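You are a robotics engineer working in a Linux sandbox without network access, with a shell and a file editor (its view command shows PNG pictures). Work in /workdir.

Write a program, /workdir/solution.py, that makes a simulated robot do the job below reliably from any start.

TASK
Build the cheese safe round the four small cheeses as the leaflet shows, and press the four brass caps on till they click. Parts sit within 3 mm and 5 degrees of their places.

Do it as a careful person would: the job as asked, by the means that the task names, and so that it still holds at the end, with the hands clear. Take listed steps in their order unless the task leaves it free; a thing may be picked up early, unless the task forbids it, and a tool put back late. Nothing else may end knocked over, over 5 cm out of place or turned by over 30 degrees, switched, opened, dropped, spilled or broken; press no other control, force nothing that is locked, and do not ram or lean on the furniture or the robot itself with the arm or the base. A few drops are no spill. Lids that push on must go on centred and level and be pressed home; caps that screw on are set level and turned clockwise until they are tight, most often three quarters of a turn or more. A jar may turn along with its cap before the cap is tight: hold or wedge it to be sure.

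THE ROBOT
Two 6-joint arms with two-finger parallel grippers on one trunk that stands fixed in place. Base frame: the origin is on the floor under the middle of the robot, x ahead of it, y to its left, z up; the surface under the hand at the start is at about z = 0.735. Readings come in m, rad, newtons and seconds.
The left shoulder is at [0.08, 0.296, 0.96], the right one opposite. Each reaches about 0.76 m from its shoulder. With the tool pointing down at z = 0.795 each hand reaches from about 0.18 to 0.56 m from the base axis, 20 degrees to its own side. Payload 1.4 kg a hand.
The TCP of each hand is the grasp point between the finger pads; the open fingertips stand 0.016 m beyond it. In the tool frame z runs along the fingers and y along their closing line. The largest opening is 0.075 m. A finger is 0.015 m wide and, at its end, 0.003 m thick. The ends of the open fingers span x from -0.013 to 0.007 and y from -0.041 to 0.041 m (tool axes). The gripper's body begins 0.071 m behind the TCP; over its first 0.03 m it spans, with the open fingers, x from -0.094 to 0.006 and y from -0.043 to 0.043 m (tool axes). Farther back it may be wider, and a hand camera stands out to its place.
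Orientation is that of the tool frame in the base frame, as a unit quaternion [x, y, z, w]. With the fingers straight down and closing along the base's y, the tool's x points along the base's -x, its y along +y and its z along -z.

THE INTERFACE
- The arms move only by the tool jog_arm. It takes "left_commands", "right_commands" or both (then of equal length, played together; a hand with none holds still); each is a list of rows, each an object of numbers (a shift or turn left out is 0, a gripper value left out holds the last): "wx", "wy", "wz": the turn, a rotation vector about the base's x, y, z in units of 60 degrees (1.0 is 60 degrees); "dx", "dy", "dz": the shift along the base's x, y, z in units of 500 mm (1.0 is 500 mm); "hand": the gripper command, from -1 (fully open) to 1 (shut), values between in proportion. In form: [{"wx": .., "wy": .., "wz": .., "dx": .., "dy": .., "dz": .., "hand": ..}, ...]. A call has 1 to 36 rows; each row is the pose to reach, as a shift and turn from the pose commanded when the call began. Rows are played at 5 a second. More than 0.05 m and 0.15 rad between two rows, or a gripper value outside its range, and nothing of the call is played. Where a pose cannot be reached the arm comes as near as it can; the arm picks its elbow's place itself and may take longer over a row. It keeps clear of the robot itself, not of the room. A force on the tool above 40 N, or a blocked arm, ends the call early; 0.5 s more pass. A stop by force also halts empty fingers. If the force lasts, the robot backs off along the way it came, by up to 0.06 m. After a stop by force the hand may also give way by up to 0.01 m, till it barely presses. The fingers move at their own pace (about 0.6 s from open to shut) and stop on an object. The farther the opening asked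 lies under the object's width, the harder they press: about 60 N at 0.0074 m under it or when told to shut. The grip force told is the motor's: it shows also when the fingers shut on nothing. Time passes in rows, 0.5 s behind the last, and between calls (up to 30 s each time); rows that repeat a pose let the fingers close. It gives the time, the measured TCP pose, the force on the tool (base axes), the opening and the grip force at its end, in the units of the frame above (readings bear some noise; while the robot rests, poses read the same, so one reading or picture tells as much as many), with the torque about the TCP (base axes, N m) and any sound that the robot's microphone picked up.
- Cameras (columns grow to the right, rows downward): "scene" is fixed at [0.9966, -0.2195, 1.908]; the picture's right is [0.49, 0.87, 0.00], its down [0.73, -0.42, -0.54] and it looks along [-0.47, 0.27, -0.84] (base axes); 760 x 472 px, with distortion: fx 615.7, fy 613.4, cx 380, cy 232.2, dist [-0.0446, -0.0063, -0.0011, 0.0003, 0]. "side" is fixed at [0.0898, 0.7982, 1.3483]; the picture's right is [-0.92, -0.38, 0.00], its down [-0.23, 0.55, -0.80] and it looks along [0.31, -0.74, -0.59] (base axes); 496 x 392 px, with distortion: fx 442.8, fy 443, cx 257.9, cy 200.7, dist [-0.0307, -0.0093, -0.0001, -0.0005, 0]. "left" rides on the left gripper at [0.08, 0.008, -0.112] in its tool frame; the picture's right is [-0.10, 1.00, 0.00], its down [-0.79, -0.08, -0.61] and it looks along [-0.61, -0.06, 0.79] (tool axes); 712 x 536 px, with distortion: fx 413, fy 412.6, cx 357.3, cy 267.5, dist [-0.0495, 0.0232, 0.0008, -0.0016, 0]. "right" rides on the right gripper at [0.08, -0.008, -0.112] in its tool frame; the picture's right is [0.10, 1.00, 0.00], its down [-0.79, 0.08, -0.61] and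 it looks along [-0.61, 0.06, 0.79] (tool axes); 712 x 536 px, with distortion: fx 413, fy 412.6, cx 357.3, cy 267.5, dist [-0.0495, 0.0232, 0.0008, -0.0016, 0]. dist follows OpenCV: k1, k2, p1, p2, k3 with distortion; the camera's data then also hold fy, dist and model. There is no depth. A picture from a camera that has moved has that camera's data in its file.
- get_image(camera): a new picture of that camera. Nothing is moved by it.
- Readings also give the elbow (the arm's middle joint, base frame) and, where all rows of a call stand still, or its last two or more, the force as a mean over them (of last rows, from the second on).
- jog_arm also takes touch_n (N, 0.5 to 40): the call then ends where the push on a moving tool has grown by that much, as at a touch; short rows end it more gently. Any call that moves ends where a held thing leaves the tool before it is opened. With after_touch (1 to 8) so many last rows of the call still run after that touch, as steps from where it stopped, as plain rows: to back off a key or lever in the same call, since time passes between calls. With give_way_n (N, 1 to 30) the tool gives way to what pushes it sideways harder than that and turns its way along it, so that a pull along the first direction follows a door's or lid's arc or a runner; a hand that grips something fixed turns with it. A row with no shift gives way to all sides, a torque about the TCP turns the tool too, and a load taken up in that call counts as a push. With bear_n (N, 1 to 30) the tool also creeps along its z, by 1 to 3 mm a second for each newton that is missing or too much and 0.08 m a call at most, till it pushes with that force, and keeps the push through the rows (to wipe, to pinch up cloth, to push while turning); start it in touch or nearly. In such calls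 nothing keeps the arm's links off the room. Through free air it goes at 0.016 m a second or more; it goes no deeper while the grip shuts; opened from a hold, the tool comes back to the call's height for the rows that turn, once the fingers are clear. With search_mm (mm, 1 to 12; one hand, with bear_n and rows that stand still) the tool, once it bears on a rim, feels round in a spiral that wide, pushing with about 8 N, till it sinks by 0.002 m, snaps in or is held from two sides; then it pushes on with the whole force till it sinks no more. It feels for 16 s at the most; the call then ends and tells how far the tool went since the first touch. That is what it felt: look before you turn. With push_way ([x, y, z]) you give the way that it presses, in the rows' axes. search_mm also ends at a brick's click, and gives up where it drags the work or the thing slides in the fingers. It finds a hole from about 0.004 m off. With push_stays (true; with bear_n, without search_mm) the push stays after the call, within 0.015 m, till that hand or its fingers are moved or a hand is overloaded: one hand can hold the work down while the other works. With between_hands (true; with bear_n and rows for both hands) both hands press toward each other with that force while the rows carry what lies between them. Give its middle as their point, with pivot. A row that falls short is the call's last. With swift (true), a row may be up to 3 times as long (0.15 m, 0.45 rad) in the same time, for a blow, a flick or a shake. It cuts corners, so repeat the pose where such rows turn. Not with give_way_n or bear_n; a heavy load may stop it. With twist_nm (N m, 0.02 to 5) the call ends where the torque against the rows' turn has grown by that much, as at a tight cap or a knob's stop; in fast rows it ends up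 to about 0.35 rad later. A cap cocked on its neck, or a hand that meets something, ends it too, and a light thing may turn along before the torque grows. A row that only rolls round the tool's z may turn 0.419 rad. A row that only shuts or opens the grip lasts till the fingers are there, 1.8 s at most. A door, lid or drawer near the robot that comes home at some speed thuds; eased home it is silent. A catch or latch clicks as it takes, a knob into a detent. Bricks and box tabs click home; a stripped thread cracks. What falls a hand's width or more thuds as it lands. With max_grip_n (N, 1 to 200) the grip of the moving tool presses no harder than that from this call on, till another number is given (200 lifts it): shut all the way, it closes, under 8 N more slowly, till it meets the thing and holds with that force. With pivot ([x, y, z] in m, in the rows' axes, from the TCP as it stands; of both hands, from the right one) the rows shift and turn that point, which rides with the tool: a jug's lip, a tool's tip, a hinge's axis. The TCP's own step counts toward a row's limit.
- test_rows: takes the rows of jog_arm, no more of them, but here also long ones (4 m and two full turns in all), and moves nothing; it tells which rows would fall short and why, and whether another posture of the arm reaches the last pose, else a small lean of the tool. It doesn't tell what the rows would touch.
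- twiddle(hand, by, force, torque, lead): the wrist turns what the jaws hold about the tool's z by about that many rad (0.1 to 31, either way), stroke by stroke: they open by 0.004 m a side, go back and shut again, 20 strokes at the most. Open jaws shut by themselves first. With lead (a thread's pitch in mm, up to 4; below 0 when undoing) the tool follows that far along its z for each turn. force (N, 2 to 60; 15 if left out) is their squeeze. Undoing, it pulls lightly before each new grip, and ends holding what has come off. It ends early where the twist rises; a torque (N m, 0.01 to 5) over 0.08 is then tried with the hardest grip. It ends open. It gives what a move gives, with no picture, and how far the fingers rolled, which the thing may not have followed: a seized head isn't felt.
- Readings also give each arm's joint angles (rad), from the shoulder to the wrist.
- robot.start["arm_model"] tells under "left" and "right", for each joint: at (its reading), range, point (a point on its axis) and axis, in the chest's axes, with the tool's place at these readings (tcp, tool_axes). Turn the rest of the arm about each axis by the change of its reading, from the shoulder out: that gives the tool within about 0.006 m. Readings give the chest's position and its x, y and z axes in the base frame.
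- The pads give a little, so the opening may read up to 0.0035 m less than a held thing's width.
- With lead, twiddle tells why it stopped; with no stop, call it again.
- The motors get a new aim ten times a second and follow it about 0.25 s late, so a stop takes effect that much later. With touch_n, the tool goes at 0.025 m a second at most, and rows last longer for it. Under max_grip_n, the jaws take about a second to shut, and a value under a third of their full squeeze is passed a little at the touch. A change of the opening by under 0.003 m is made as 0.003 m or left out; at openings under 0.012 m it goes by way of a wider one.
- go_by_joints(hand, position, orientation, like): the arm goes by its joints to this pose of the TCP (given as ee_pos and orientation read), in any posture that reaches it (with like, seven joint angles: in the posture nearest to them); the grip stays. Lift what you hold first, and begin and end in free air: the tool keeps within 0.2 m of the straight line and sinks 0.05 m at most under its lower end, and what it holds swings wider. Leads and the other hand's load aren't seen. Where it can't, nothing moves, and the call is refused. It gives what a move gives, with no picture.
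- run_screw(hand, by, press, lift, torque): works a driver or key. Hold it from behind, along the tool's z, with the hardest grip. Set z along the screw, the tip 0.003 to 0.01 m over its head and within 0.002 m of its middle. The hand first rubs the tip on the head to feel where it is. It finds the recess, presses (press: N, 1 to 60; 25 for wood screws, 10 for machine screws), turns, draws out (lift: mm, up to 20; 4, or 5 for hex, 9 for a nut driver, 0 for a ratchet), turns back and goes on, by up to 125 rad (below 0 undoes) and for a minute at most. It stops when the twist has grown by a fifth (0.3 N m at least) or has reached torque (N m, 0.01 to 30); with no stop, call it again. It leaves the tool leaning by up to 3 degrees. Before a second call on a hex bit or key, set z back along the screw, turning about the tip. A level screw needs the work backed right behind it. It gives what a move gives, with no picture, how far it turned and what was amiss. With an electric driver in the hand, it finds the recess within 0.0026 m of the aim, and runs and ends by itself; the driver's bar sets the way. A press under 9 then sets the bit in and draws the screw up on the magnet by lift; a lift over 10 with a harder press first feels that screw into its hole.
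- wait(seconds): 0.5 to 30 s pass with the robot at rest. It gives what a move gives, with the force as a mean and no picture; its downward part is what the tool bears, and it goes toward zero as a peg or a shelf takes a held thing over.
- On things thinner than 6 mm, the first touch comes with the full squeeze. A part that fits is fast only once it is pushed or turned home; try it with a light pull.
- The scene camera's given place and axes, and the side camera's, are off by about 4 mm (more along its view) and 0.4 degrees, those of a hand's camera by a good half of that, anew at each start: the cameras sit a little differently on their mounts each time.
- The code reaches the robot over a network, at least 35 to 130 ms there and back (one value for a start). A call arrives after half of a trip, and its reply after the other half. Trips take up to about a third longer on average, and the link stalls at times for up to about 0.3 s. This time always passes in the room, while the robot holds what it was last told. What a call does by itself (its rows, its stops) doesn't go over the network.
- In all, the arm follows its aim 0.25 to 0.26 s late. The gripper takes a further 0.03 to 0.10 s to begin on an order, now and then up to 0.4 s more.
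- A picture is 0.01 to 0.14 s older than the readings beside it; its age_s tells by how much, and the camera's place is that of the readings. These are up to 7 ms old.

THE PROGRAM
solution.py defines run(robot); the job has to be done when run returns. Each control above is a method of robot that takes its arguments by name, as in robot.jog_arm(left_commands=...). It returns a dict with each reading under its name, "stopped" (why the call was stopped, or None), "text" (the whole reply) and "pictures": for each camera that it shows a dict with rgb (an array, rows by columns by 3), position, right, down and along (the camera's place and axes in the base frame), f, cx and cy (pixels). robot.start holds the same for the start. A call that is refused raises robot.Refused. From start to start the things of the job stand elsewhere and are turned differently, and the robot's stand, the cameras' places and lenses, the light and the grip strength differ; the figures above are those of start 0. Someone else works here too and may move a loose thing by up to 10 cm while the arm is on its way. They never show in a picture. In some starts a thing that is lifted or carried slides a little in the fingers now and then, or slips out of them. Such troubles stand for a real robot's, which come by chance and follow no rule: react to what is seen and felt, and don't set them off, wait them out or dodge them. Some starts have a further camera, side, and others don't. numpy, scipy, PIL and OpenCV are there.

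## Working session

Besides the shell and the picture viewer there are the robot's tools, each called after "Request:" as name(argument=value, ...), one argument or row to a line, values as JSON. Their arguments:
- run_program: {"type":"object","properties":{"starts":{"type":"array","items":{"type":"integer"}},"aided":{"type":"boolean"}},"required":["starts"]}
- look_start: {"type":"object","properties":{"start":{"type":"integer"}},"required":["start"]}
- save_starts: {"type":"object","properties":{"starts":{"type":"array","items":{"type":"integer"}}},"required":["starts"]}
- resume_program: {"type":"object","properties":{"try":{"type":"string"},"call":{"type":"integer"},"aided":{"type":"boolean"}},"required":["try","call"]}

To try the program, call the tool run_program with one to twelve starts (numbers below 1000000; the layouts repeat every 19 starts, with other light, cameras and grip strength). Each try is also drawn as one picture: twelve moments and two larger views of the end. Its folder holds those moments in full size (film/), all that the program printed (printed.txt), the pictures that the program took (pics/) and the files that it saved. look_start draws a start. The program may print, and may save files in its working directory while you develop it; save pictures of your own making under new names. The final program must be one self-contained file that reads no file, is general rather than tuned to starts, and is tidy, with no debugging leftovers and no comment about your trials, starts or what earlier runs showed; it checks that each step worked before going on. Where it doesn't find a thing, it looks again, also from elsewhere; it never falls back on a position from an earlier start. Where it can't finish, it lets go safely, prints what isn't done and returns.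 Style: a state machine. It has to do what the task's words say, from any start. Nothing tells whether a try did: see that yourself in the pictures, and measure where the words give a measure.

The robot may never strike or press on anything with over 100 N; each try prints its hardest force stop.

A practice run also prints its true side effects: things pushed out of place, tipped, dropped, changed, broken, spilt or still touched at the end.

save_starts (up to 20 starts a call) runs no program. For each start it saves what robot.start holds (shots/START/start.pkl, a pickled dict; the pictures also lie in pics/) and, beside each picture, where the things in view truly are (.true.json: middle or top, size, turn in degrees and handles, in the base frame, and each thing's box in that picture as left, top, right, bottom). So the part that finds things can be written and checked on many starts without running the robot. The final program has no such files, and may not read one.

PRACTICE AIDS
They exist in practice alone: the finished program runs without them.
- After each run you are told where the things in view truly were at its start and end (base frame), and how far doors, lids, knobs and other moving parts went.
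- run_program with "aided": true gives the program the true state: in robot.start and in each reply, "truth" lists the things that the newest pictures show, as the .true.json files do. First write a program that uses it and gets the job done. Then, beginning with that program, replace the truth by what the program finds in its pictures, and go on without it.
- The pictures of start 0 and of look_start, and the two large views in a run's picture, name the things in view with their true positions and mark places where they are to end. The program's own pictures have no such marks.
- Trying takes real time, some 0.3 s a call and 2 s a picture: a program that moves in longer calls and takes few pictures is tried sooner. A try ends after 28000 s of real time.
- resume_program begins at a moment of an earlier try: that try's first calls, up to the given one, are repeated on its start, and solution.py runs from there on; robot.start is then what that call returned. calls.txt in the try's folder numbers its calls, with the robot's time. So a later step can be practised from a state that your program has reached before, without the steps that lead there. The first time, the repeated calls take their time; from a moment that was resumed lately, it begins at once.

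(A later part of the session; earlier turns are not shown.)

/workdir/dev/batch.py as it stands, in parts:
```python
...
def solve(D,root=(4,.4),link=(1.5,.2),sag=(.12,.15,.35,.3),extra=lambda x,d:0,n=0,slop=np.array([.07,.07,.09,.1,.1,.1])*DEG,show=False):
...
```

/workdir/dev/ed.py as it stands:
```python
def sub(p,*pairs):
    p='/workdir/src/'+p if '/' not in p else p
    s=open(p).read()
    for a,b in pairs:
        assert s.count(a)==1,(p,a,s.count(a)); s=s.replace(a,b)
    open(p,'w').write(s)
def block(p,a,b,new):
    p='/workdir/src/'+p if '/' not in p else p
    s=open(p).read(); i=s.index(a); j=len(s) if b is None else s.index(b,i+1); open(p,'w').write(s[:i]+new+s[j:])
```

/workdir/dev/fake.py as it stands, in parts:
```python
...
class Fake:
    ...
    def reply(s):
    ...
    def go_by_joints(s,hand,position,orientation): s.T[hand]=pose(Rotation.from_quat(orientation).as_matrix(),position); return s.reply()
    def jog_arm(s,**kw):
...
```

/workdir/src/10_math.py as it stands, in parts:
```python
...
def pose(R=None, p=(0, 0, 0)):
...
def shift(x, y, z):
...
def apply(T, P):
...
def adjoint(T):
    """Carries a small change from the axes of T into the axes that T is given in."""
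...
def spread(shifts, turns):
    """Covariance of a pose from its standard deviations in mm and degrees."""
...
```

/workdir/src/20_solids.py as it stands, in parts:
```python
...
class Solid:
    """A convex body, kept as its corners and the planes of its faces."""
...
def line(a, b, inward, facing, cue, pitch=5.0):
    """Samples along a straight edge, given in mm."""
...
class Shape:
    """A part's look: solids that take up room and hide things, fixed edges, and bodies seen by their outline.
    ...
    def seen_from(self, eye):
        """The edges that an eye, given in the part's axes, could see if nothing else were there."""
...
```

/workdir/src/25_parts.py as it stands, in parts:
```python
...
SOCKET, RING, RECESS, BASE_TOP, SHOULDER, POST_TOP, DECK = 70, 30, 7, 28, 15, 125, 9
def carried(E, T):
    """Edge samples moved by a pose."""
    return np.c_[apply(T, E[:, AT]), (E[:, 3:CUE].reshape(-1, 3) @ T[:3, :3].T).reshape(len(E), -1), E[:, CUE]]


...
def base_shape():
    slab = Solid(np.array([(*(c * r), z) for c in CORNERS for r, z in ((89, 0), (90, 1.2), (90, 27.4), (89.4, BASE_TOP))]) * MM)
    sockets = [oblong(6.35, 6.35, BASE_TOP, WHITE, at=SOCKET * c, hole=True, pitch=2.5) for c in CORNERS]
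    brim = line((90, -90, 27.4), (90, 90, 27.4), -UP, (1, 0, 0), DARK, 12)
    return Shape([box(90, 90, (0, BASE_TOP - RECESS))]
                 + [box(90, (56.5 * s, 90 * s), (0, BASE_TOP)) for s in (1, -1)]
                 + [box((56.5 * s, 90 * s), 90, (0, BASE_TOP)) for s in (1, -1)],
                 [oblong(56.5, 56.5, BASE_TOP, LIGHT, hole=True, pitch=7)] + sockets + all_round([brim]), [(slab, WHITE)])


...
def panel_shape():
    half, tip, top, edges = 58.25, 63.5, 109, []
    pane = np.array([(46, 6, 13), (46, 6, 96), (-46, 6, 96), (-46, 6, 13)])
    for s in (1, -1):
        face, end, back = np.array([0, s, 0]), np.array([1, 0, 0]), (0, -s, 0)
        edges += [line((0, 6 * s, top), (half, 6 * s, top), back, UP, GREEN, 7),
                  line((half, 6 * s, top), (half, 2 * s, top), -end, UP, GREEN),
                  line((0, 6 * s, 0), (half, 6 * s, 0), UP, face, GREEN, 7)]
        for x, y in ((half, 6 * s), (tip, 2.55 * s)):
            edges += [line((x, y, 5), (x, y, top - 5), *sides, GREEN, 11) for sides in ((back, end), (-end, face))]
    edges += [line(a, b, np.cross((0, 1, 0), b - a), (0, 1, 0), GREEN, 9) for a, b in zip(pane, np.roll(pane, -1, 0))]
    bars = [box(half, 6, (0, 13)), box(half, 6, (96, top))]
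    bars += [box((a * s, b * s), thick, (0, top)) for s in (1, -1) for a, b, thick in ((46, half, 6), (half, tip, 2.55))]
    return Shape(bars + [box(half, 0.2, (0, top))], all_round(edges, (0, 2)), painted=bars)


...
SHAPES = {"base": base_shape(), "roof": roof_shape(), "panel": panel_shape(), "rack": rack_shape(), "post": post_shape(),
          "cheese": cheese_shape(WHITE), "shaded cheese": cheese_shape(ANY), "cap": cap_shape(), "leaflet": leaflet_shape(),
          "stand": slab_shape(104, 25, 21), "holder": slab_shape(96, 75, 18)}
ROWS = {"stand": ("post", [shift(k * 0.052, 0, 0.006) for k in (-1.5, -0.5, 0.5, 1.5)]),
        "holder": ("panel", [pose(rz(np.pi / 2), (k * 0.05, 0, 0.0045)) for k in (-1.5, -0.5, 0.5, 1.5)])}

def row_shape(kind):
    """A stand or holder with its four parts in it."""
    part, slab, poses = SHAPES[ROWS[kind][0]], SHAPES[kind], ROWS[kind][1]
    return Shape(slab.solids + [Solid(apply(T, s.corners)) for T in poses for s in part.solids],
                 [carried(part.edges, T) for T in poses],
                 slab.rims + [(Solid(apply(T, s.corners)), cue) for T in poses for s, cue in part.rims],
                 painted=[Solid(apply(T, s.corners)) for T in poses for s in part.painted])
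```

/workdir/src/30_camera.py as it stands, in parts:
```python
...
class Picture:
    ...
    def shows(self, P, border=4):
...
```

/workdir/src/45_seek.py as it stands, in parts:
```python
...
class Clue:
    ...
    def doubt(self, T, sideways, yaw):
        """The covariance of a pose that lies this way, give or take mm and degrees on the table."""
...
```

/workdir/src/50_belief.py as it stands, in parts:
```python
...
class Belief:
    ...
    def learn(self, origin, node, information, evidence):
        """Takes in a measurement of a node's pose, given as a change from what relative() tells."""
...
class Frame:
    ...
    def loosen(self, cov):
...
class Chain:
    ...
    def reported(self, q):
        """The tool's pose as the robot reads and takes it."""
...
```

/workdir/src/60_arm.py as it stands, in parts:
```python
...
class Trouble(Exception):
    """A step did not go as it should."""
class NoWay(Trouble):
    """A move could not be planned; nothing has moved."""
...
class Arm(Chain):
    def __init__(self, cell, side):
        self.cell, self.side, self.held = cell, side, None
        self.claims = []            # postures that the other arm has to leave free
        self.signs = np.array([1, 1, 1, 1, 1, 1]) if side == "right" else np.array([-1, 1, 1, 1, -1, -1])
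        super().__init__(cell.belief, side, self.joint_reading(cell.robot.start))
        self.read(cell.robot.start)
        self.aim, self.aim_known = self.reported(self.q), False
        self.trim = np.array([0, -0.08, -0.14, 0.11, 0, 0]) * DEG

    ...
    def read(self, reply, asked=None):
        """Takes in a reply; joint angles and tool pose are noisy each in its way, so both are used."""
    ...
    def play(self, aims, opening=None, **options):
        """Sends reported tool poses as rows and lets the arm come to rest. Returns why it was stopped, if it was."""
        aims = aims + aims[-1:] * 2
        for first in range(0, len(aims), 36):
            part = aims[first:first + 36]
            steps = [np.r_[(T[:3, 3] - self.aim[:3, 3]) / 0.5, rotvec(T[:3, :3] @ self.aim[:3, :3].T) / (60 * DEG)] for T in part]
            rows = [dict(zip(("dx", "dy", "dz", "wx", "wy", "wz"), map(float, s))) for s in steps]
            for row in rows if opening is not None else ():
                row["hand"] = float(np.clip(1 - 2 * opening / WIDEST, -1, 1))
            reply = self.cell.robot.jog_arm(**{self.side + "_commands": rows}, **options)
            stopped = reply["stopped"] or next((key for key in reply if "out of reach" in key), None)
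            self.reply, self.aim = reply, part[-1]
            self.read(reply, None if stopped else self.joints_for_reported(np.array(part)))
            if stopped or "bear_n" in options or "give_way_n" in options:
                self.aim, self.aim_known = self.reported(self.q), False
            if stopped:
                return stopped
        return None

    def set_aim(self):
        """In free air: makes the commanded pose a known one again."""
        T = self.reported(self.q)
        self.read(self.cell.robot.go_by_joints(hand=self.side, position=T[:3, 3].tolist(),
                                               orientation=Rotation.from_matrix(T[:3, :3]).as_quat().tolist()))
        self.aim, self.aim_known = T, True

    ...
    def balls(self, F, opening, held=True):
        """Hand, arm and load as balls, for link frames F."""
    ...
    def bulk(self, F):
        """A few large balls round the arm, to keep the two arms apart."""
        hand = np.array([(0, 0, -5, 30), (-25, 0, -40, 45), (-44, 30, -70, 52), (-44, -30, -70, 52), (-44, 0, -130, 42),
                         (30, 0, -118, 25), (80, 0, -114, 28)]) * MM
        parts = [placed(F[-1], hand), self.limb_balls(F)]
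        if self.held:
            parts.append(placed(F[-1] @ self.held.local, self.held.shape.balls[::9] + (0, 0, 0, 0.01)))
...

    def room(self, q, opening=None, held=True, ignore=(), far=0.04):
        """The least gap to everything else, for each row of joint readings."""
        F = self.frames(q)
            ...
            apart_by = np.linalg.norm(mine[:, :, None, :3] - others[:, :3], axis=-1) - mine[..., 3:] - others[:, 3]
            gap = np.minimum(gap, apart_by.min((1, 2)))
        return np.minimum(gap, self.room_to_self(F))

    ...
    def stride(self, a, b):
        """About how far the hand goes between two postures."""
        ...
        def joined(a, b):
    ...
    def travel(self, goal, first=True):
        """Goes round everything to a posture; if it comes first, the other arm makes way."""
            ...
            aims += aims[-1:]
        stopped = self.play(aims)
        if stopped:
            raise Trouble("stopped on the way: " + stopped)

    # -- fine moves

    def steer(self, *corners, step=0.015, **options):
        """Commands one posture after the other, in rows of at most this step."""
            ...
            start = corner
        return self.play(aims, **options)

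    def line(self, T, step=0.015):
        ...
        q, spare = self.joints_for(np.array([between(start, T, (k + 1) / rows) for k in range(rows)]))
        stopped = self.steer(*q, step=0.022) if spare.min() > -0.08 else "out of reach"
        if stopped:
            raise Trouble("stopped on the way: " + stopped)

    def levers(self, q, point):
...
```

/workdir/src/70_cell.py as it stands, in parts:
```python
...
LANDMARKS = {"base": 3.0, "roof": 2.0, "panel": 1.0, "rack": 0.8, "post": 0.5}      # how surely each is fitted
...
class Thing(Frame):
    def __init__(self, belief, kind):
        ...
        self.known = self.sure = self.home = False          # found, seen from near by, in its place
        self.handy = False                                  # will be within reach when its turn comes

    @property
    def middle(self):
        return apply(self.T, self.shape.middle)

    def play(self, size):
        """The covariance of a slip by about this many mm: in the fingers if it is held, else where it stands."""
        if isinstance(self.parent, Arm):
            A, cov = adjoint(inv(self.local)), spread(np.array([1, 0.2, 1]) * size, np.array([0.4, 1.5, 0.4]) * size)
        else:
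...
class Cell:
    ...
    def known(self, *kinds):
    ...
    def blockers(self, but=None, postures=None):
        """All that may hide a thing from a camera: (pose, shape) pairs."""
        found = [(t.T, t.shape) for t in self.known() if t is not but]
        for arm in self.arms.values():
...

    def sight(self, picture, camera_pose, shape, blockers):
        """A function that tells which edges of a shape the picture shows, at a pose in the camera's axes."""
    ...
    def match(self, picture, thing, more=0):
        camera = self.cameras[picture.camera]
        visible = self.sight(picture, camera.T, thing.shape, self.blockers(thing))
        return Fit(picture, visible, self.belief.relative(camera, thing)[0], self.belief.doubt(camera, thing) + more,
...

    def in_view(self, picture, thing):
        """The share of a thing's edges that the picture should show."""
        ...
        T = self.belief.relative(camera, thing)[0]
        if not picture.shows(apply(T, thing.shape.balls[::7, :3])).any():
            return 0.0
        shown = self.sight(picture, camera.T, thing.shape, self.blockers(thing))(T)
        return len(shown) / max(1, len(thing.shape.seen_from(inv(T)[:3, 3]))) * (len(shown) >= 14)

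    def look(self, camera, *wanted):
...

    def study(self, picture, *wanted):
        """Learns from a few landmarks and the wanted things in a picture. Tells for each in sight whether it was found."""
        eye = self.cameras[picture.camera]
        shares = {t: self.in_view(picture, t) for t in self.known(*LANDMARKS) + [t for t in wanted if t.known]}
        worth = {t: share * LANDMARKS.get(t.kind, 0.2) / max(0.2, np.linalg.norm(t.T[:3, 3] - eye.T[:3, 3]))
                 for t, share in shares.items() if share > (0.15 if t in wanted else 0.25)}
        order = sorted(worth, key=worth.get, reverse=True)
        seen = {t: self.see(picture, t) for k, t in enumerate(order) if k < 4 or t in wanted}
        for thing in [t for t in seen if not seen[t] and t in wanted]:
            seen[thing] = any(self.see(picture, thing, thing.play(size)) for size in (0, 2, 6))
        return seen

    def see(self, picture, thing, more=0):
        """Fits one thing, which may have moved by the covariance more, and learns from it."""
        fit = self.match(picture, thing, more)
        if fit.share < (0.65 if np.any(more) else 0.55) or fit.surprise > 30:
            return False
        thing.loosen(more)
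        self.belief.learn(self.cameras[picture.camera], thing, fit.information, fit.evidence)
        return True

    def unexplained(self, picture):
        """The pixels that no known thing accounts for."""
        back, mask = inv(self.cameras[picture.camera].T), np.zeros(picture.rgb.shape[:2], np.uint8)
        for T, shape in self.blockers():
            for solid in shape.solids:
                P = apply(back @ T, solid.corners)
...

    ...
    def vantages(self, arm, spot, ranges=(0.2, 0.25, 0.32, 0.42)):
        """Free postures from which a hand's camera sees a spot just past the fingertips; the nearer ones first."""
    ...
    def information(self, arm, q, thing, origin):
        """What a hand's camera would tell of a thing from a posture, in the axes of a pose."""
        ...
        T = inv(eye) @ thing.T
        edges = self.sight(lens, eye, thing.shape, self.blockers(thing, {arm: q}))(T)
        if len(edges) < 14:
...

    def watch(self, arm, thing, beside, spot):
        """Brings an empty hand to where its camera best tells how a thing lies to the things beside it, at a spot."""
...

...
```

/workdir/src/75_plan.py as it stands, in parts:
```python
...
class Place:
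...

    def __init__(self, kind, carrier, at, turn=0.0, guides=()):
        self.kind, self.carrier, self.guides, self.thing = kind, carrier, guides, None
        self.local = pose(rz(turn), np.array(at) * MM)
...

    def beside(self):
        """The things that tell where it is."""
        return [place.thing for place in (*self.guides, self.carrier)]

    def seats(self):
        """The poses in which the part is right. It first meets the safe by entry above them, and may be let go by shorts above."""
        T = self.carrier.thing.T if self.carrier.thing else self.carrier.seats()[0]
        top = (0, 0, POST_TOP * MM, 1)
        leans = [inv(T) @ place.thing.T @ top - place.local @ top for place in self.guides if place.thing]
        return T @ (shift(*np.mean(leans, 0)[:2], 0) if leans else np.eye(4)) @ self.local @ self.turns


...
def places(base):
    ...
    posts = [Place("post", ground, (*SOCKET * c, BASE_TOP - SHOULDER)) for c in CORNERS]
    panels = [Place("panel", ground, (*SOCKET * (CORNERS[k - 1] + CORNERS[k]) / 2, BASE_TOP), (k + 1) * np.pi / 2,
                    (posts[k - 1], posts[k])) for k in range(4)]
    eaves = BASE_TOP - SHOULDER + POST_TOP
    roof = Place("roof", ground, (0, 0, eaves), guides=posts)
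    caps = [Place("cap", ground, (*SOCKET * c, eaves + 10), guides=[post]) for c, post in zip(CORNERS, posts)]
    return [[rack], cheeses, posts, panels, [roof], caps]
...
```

```bash
cd /workdir; cat > /tmp/e.py <<'E'
exec(open('/workdir/dev/ed.py').read())
sub('src/25_parts.py',
('((89, 0), (90, 1.2), (90, 27.4), (89.4, BASE_TOP))','((88.5, 0), (90, 1.8), (90, 27.8), (89.8, BASE_TOP))'),
('line((90, -90, 27.4), (90, 90, 27.4), -UP, (1, 0, 0), DARK, 12)','line((90, -90, 27), (90, 90, 27), -UP, (1, 0, 0), DARK, 12)'),
('(46, 6, 13), (46, 6, 96), (-46, 6, 96), (-46, 6, 13)','(46.3, 6, 13.5), (46.3, 6, 96), (-46.3, 6, 96), (-46.3, 6, 13.5)'),
('((46, half, 6), (half','((46.3, half, 6), (half'),
('''            edges += [line((x, y, 5), (x, y, top - 5), *sides, GREEN, 11) for sides in ((back, end), (-end, face))]
''','''            edges += [line((x, y, 5), (x, y, top - 5), *sides, GREEN, 11) for sides in ((back, end), (-end, face))]
'''))
E
python3 /tmp/e.py; OMP_NUM_THREADS=1 python3 dev/edges.py | grep  "^base\|share\|^post"
```

```text
share [0.45 0.69 0.86 0.94] 77
base outer vert far W                      n  111 clear 0.84 found 0.82 bias -0.31 sd 0.38 mm
base outer vert near W                     n  139 clear 0.71 found 0.58 bias +0.09 sd 0.77 mm
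base outer z2 near W                       n 1247 clear 1.00 found 0.98 bias +0.10 sd 0.33 mm
base outer z27 near D                      n  442 clear 0.75 found 0.69 bias +0.08 sd 0.60 mm
base outer z28 far W                       n 1580 clear 0.98 found 0.95 bias +0.12 sd 0.34 mm
base recess z28 far L                      n   38 clear 0.79 found 0.63 bias +0.03 sd 0.61 mm
base recess z28 near L                     n  215 clear 1.00 found 0.59 bias +0.53 sd 0.38 mm
base socket z28 far W                      n   75 clear 1.00 found 0.96 bias +0.01 sd 0.24 mm
base socket z28 near W                     n   90 clear 1.00 found 0.76 bias +0.22 sd 0.29 mm
post corner 0 A                            n   49 clear 0.98 found 0.82 bias -0.08 sd 0.33 mm
post corner 1 A                            n 1908 clear 0.97 found 0.85 bias +0.23 sd 0.59 mm
post corner 2 A                            n 1078 clear 0.96 found 0.75 bias +0.01 sd 0.79 mm
post groove B                              n   59 clear 1.00 found 0.88 bias +0.09 sd 0.37 mm
post groove L                              n 3323 clear 0.92 found 0.81 bias -0.09 sd 0.62 mm
post pin B                                 n 2081 clear 0.98 found 0.82 bias +0.05 sd 0.50 mm
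post z125 rim A                            n 1544 clear 0.99 found 0.85 bias +0.05 sd 0.57 mm
post z125 slot A                           n 1468 clear 0.99 found 0.87 bias -0.13 sd 0.48 mm
post z125 slot B                           n  463 clear 0.98 found 0.84 bias +0.39 sd 0.37 mm
post z15 rim A                             n  397 clear 0.97 found 0.88 bias +0.20 sd 0.64 mm
```

```bash
cd /workdir; sed -i 's/((88.5, 0), (90, 1.8)/((88, 0), (90, 2.6)/' src/25_parts.py; OMP_NUM_THREADS=1 python3 dev/edges.py | grep  "^base\|share\|z15\|pin"
```

```text
share [0.45 0.69 0.87 0.94] 77
base outer vert far W                      n  108 clear 0.85 found 0.81 bias -0.21 sd 0.38 mm
base outer vert near W                     n  139 clear 0.71 found 0.59 bias +0.17 sd 0.68 mm
base outer z27 near D                      n  442 clear 0.75 found 0.69 bias -0.08 sd 0.61 mm
base outer z28 far W                       n 1577 clear 0.97 found 0.95 bias +0.09 sd 0.34 mm
base outer z3 near W                       n 1240 clear 1.00 found 0.99 bias -0.00 sd 0.25 mm
base recess z28 far L                      n   38 clear 0.79 found 0.63 bias -0.01 sd 0.60 mm
base recess z28 near L                     n  218 clear 1.00 found 0.92 bias +0.37 sd 0.34 mm
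base socket z28 far W                      n   75 clear 1.00 found 1.00 bias +0.01 sd 0.19 mm
base socket z28 near W                     n   90 clear 1.00 found 0.91 bias +0.19 sd 0.20 mm
post pin B                                 n 2080 clear 0.98 found 0.83 bias +0.06 sd 0.49 mm
post z15 rim A                             n  402 clear 0.98 found 0.87 bias +0.26 sd 0.64 mm
```

```bash
cd /workdir; cp -r src /tmp/src_022; cat > /tmp/e.py <<'E'
exec(open('/workdir/dev/ed.py').read())
sub('src/25_parts.py',('.reshape(len(E), -1), E[:, CUE]]','.reshape(-1, 9), E[:, CUE]]'))
block('src/25_parts.py','def row_shape',None,'''def joined(shape, parts):
    """One shape from a shape and the (pose, shape) parts that stand in it."""
    def moving(T, solid):
        return Solid(apply(T, solid.corners))

    parts = [(np.eye(4), shape), *parts]
    return Shape([moving(T, s) for T, part in parts for s in part.solids], [carried(part.edges, T) for T, part in parts],
                 [(moving(T, s), cue) for T, part in parts for s, cue in part.rims],
                 painted=[moving(T, s) for T, part in parts for s in part.painted])


def row_shape(kind):
    """A stand or holder with its four parts in it."""
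    return joined(SHAPES[kind], [(T, SHAPES[ROWS[kind][0]]) for T in ROWS[kind][1]])
''')
sub('src/60_arm.py',
('''        """Sends reported tool poses as rows and lets the arm come to rest. Returns why it was stopped, if it was."""''',
 '''        """Sends reported tool poses as rows and lets the arm come to rest."""'''),
('''            reply = self.cell.robot.jog_arm(**{self.side + "_commands": rows}, **options)
''','''            reply = self.call("jog_arm", **{self.side + "_commands": rows}, **options)
'''),
('''            self.reply, self.aim = reply, part[-1]
''','''            self.aim, self.clicked = part[-1], self.clicked or "click" in reply["text"]
'''),
('''            if stopped or "bear_n" in options or "give_way_n" in options:
                self.aim, self.aim_known = self.reported(self.q), False
            if stopped:
                return stopped
        return None
''','''            if stopped:
                self.aim, self.aim_known = self.reported(self.q), False
                raise Trouble(stopped)

    def call(self, control, **arguments):
        try:
            return getattr(self.cell.robot, control)(**arguments)
        except self.cell.robot.Refused as refusal:
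            raise Trouble(str(refusal)) from refusal
'''),
('''        self.read(self.cell.robot.go_by_joints(hand=self.side, position=T[:3, 3].tolist(),
                                               orientation=Rotation.from_matrix(T[:3, :3]).as_quat().tolist()))
''','''        self.read(self.call("go_by_joints", hand=self.side, position=T[:3, 3].tolist(),
                            orientation=Rotation.from_matrix(T[:3, :3]).as_quat().tolist()))
'''),
('self.cell, self.side, self.held = cell, side, None','self.cell, self.side, self.held, self.clicked = cell, side, None, False'),
('''        hand = np.array([(0, 0, -5, 30), (-25, 0, -40, 45), (-44, 30, -70, 52), (-44, -30, -70, 52), (-44, 0, -130, 42),
                         (30, 0, -118, 25), (80, 0, -114, 28)]) * MM
''','''        tip = self.opening / MM / 2
        hand = np.array([(-4, tip, 0, 18), (-4, -tip, 0, 18), (-25, 0, -40, 45), (-44, 30, -70, 52), (-44, -30, -70, 52),
                         (-44, 0, -130, 42), (30, 0, -118, 25), (85, 0, -119, 32)]) * MM
'''),
('gap = np.minimum(gap, apart_by.min((1, 2)))','gap = np.minimum(gap, apart_by.min((1, 2)) - 0.012)'),
('''        stopped = self.play(aims)
        if stopped:
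            raise Trouble("stopped on the way: " + stopped)
''','''        self.play(aims)
'''),
('def steer(self, *corners, step=0.015, **options):','def steer(self, *corners, step=0.015):'),
('        return self.play(aims, **options)','        self.play(aims)'),
('''        stopped = self.steer(*q, step=0.022) if spare.min() > -0.08 else "out of reach"
        if stopped:
            raise Trouble("stopped on the way: " + stopped)
''','''        if spare.min() < -0.08:
            raise NoWay("out of reach")
        self.steer(*q, step=0.022)
'''))
sub('src/70_cell.py',
('''        self.handy = False                                  # will be within reach when its turn comes
''','''        self.handy = False                                  # will be within reach when its turn comes
        self.members, self.whole = [], None                 # the parts that stand fast in it, and its shape with them

    @property
    def looks(self):
        return self.whole if self.members else self.shape

    def carry(self, members):
        self.members, self.whole = members, joined(self.shape, [(t.local, t.shape) for t in members])
'''),
('''        found = [(t.T, t.shape) for t in self.known() if t is not but]''',
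 '''        found = [(t.T, t.shape) for t in self.known() if not but or t not in (but, *but.members)]'''),
('visible = self.sight(picture, camera.T, thing.shape, self.blockers(thing))','visible = self.sight(picture, camera.T, thing.looks, self.blockers(thing))'),
('''        if not picture.shows(apply(T, thing.shape.balls[::7, :3])).any():
            return 0.0
        shown = self.sight(picture, camera.T, thing.shape, self.blockers(thing))(T)
        return len(shown) / max(1, len(thing.shape.seen_from(inv(T)[:3, 3]))) * (len(shown) >= 14)
''','''        if not picture.shows(apply(T, thing.looks.balls[::7, :3])).any():
            return 0.0
        shown = self.sight(picture, camera.T, thing.looks, self.blockers(thing))(T)
        return len(shown) / np.clip(len(thing.looks.seen_from(inv(T)[:3, 3])), 1, 300) * (len(shown) >= 14)
'''),
('edges = self.sight(lens, eye, thing.shape, self.blockers(thing, {arm: q}))(T)','edges = self.sight(lens, eye, thing.looks, self.blockers(thing, {arm: q}))(T)'))
block('src/70_cell.py','    def study(','    def unexplained','''    def study(self, picture, *wanted):
        """Learns from a few landmarks and the wanted things in a picture. Tells for each in sight whether it was found."""
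        eye, members = self.cameras[picture.camera], [m for t in self.things for m in t.members]
        shares = {t: self.in_view(picture, t) for t in self.known() if t in wanted or t.kind in LANDMARKS and t not in members}
        worth = {t: share * LANDMARKS.get(t.kind, 0.2) / max(0.2, np.linalg.norm(t.T[:3, 3] - eye.T[:3, 3]))
                 for t, share in shares.items() if share > (0.15 if t in wanted else 0.25)}
        order = sorted(worth, key=worth.get, reverse=True)
        seen = {t: self.see(picture, t, 0.72 if t in wanted else 0.62) for k, t in enumerate(order) if k < 4 or t in wanted}
        return {t: found or t in wanted and self.see(picture, t, 0.55, (2, 6)) for t, found in seen.items()}

    def see(self, picture, thing, least, slips=()):
        """Fits one thing and learns from it. It may have slipped by some mm, if it fits much better that way."""
        def merit(fit):
            return fit.share * (fit.surprise < 30)

        fit, more = self.match(picture, thing), 0
        for slip in map(thing.play, slips):
            other = self.match(picture, thing, slip) if merit(fit) < 0.8 else fit
            if merit(other) > max(0.66, merit(fit) + 0.12):
                fit, more = other, slip
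        if merit(fit) > least:
            thing.loosen(more)
            self.belief.learn(self.cameras[picture.camera], thing, fit.information, fit.evidence)
        return bool(merit(fit) > least)

''')
block('src/70_cell.py','    def watch(',None,'''    def watch(self, arm, thing, carrier, spot, anew=False):
        """Brings an empty hand to where its camera best tells how a thing lies to its carrier, at a spot."""
        origin = pose(None, spot)
        A = adjoint(inv(origin) @ thing.T)
        prior = np.linalg.inv(A @ self.belief.doubt(carrier, thing) @ A.T + spread(1.5, 1.5))
        scale = np.array([1, 1, 0.3, 0.03, 0.03, 0.06]) ** 2

        def doubt_after(q):
            own = self.information(arm, q, thing, origin)
            rest = self.information(arm, q, carrier, origin) + np.linalg.inv(spread(3, 0.7))
            after = np.linalg.inv(prior + own @ np.linalg.solve(own + rest, rest))
            return np.sqrt(np.diag(after) @ scale) + 0.1 * MM * arm.stride(arm.q, q) * (-1 if anew else 1)

        stay = [arm.q] if arm.room(arm.q[None])[0] > 0.025 and not anew else []
        for q in sorted(stay + list(self.vantages(arm, spot)[:36]), key=doubt_after)[:3]:
            try:
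                if arm.stride(arm.q, q) > 0:
                    arm.travel(q, False)
                return True
            except NoWay:
                continue
        return False
''')
sub('src/75_plan.py',
('def __init__(self, kind, carrier, at, turn=0.0, guides=()):\n        self.kind, self.carrier, self.guides, self.thing = kind, carrier, guides, None',
 'def __init__(self, kind, carrier, at, turn=0.0):\n        self.kind, self.carrier, self.thing = kind, carrier, None'),
('''    def beside(self):
        """The things that tell where it is."""
        return [place.thing for place in (*self.guides, self.carrier)]

''',''),
('''        top = (0, 0, POST_TOP * MM, 1)
        leans = [inv(T) @ place.thing.T @ top - place.local @ top for place in self.guides if place.thing]
        return T @ (shift(*np.mean(leans, 0)[:2], 0) if leans else np.eye(4)) @ self.local @ self.turns
''','''        return T @ self.local @ self.turns
'''),
('''(k + 1) * np.pi / 2,
                    (posts[k - 1], posts[k])) for k in range(4)]''','''(k + 1) * np.pi / 2)
              for k in range(4)]'''),
('(0, 0, eaves), guides=posts)','(0, 0, eaves))'),
('eaves + 10), guides=[post]) for c, post in zip(CORNERS, posts)]','eaves + 10)) for c in CORNERS]'))
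E
python3 /tmp/e.py; cat dev/fake.py dev/t.py
```

```text
# kinematic stand-in robot: perfect arms, no pictures
class Fake:
    class Refused(Exception): pass
    def __init__(s,n):
        s.start=pickle.load(open(f'/workdir/shots/{n}/start.pkl','rb')); s.start['truth']=things_of(n)
        s.C={k:Chain(Belief(),k,np.zeros(6)) for k in SIDES}
        s.T={k:pose(Rotation.from_quat(s.start[k+'_orientation']).as_matrix(),s.start[k+'_ee_pos']) for k in SIDES}; s.op={k:.075 for k in SIDES}; s.width=lambda k:0; s.rows=0
    def reply(s):
        r=dict(stopped=None,text='',pictures={})
        for k in SIDES:
            q=s.C[k].joints_for_reported(s.T[k]); T=s.C[k].reported(q); q=q*(np.ones(6) if k=='right' else np.array([-1,1,1,1,-1,-1]))+[0,0,0,0,np.pi/2,0]
            r.update({k+'_joint angles':list(np.insert(q,2,0)),k+'_ee_pos':T[:3,3],k+'_orientation':Rotation.from_matrix(T[:3,:3]).as_quat(),k+'_opening':s.op[k],k+'_grasp_force':0,k+'_wrist_force':[0,0,0]})
        return r
    def get_image(s,camera): return dict(pictures={camera:s.start['pictures'][camera]})
    def go_by_joints(s,hand,position,orientation): s.T[hand]=pose(Rotation.from_quat(orientation).as_matrix(),position); return s.reply()
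    def jog_arm(s,**kw):
        for k in SIDES:
            rows=kw.get(k+'_commands')
            if not rows: continue
            assert len(rows)<=36; T0=last=s.T[k]; s.rows+=len(rows)
            for r in rows:
                T=pose(rot(np.array([r['wx'],r['wy'],r['wz']])*60*DEG)@T0[:3,:3],T0[:3,3]+np.array([r['dx'],r['dy'],r['dz']])*.5); a,b=apart(last,T); last=T
                if a>.05 or b>.15: raise s.Refused('step %.3f %.3f'%(a,b))
                if 'hand' in r: s.op[k]=(1-r['hand'])/2*.075 if r['hand']<.99 else s.width(k)
            s.T[k]=last
        return s.reply()
def fixtures(cell):
    P=np.array([t.T[:3,3] for t in cell.known('post')]); d=P[P[:,1].argmax()]-P[P[:,1].argmin()]
    add_thing(cell,'stand',pose(rz(heading(d)),(*P.mean(0)[:2],TABLE)),spread(3,.3))
    P=np.array([t.T[:3,3] for t in cell.known('panel')]); d=P[P[:,0].argmax()]-P[P[:,0].argmin()]
    add_thing(cell,'holder',pose(rz(heading(d)),(*P.mean(0)[:2],TABLE)),spread(3,.3))
def blind():
    Cell.look=lambda cell,cam,*w:{t:True for t in w}
def staged(n):
    "a cell for layout n with everything known: fixed cameras for leaflet and caps, truth for the rest"
    import gc; FITS.clear(); gc.collect()
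    p='/workdir/dev/cells/%d.pkl'%n
    if not os.path.exists(p):
        cell=Cell(Counted(Fake(n))); truth=cell.robot.start['truth']; cell.robot.start['truth']=[t for t in truth if 'cap' not in t['name']]
        seed_from_truth(cell); fixtures(cell)
        for m in (n,n+19):
            c=Cell(Counted(Fake(m))); Builder(c).begin()
            for k in('leaflet','cap'):
                for t in c.known(k):
                    T=moved(t.T,(cell.known('base')[0].T[:3,3]-c.known('base')[0].T[:3,3])*[1,1,0])
                    if len(cell.known(k))<KIT[k] and all(np.linalg.norm(u.T[:3,3]-T[:3,3])>.035 for u in cell.known(k)) and (k!='leaflet' or abs(heading(T[:3,0]))<.15):
                        if k=='cap': T=pose(rz(heading(T[:3,2]))@ry(np.pi/2),(*T[:2,3],TABLE+.009))
                        add_thing(cell,k,T,spread(1,1))
        os.makedirs('/workdir/dev/cells',exist_ok=True); pickle.dump(state_of(cell),open(p,'wb'))
    F=Fake(n); cell=cell_from(pickle.load(open(p,'rb')),Counted(F)); return cell,F
exec(open('/workdir/dev/rig.py').read()); exec(open('/workdir/dev/fake.py').read()); save=lambda *a,**k:0
n=int(sys.argv[1]); cell,F=staged(n); b=Builder(cell); b.steps=places(cell.known('base')[0]); b.yard=yard(cell.known('roof','rack')); F.width=lambda k:b.how.width
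for t in cell.known('cap'):
    if t.middle[1]>.45: t.known=False
Cell.study=lambda cell,cam,*w:{t:True for t in w}
def scan(cell,pic):
    t=b.thing
    if not t.known and t.kind=='cap': t.local=pose(rz(heading(t.T[:3,2])),(*t.T[:2,3],TABLE))@LYING_CAP
    t.known=t.sure=True; cell.unseen[:]=False
Cell.scan=scan
if len(sys.argv)<3: note=lambda *a:log(*a) if a[0]=='move' else 0; _l=log; log=lambda *a:0 if a[0]=='==' else _l(*a)
t0=time.time(); drive(b,b.choose); print(time.time()-t0,F.rows,CALLS)
```

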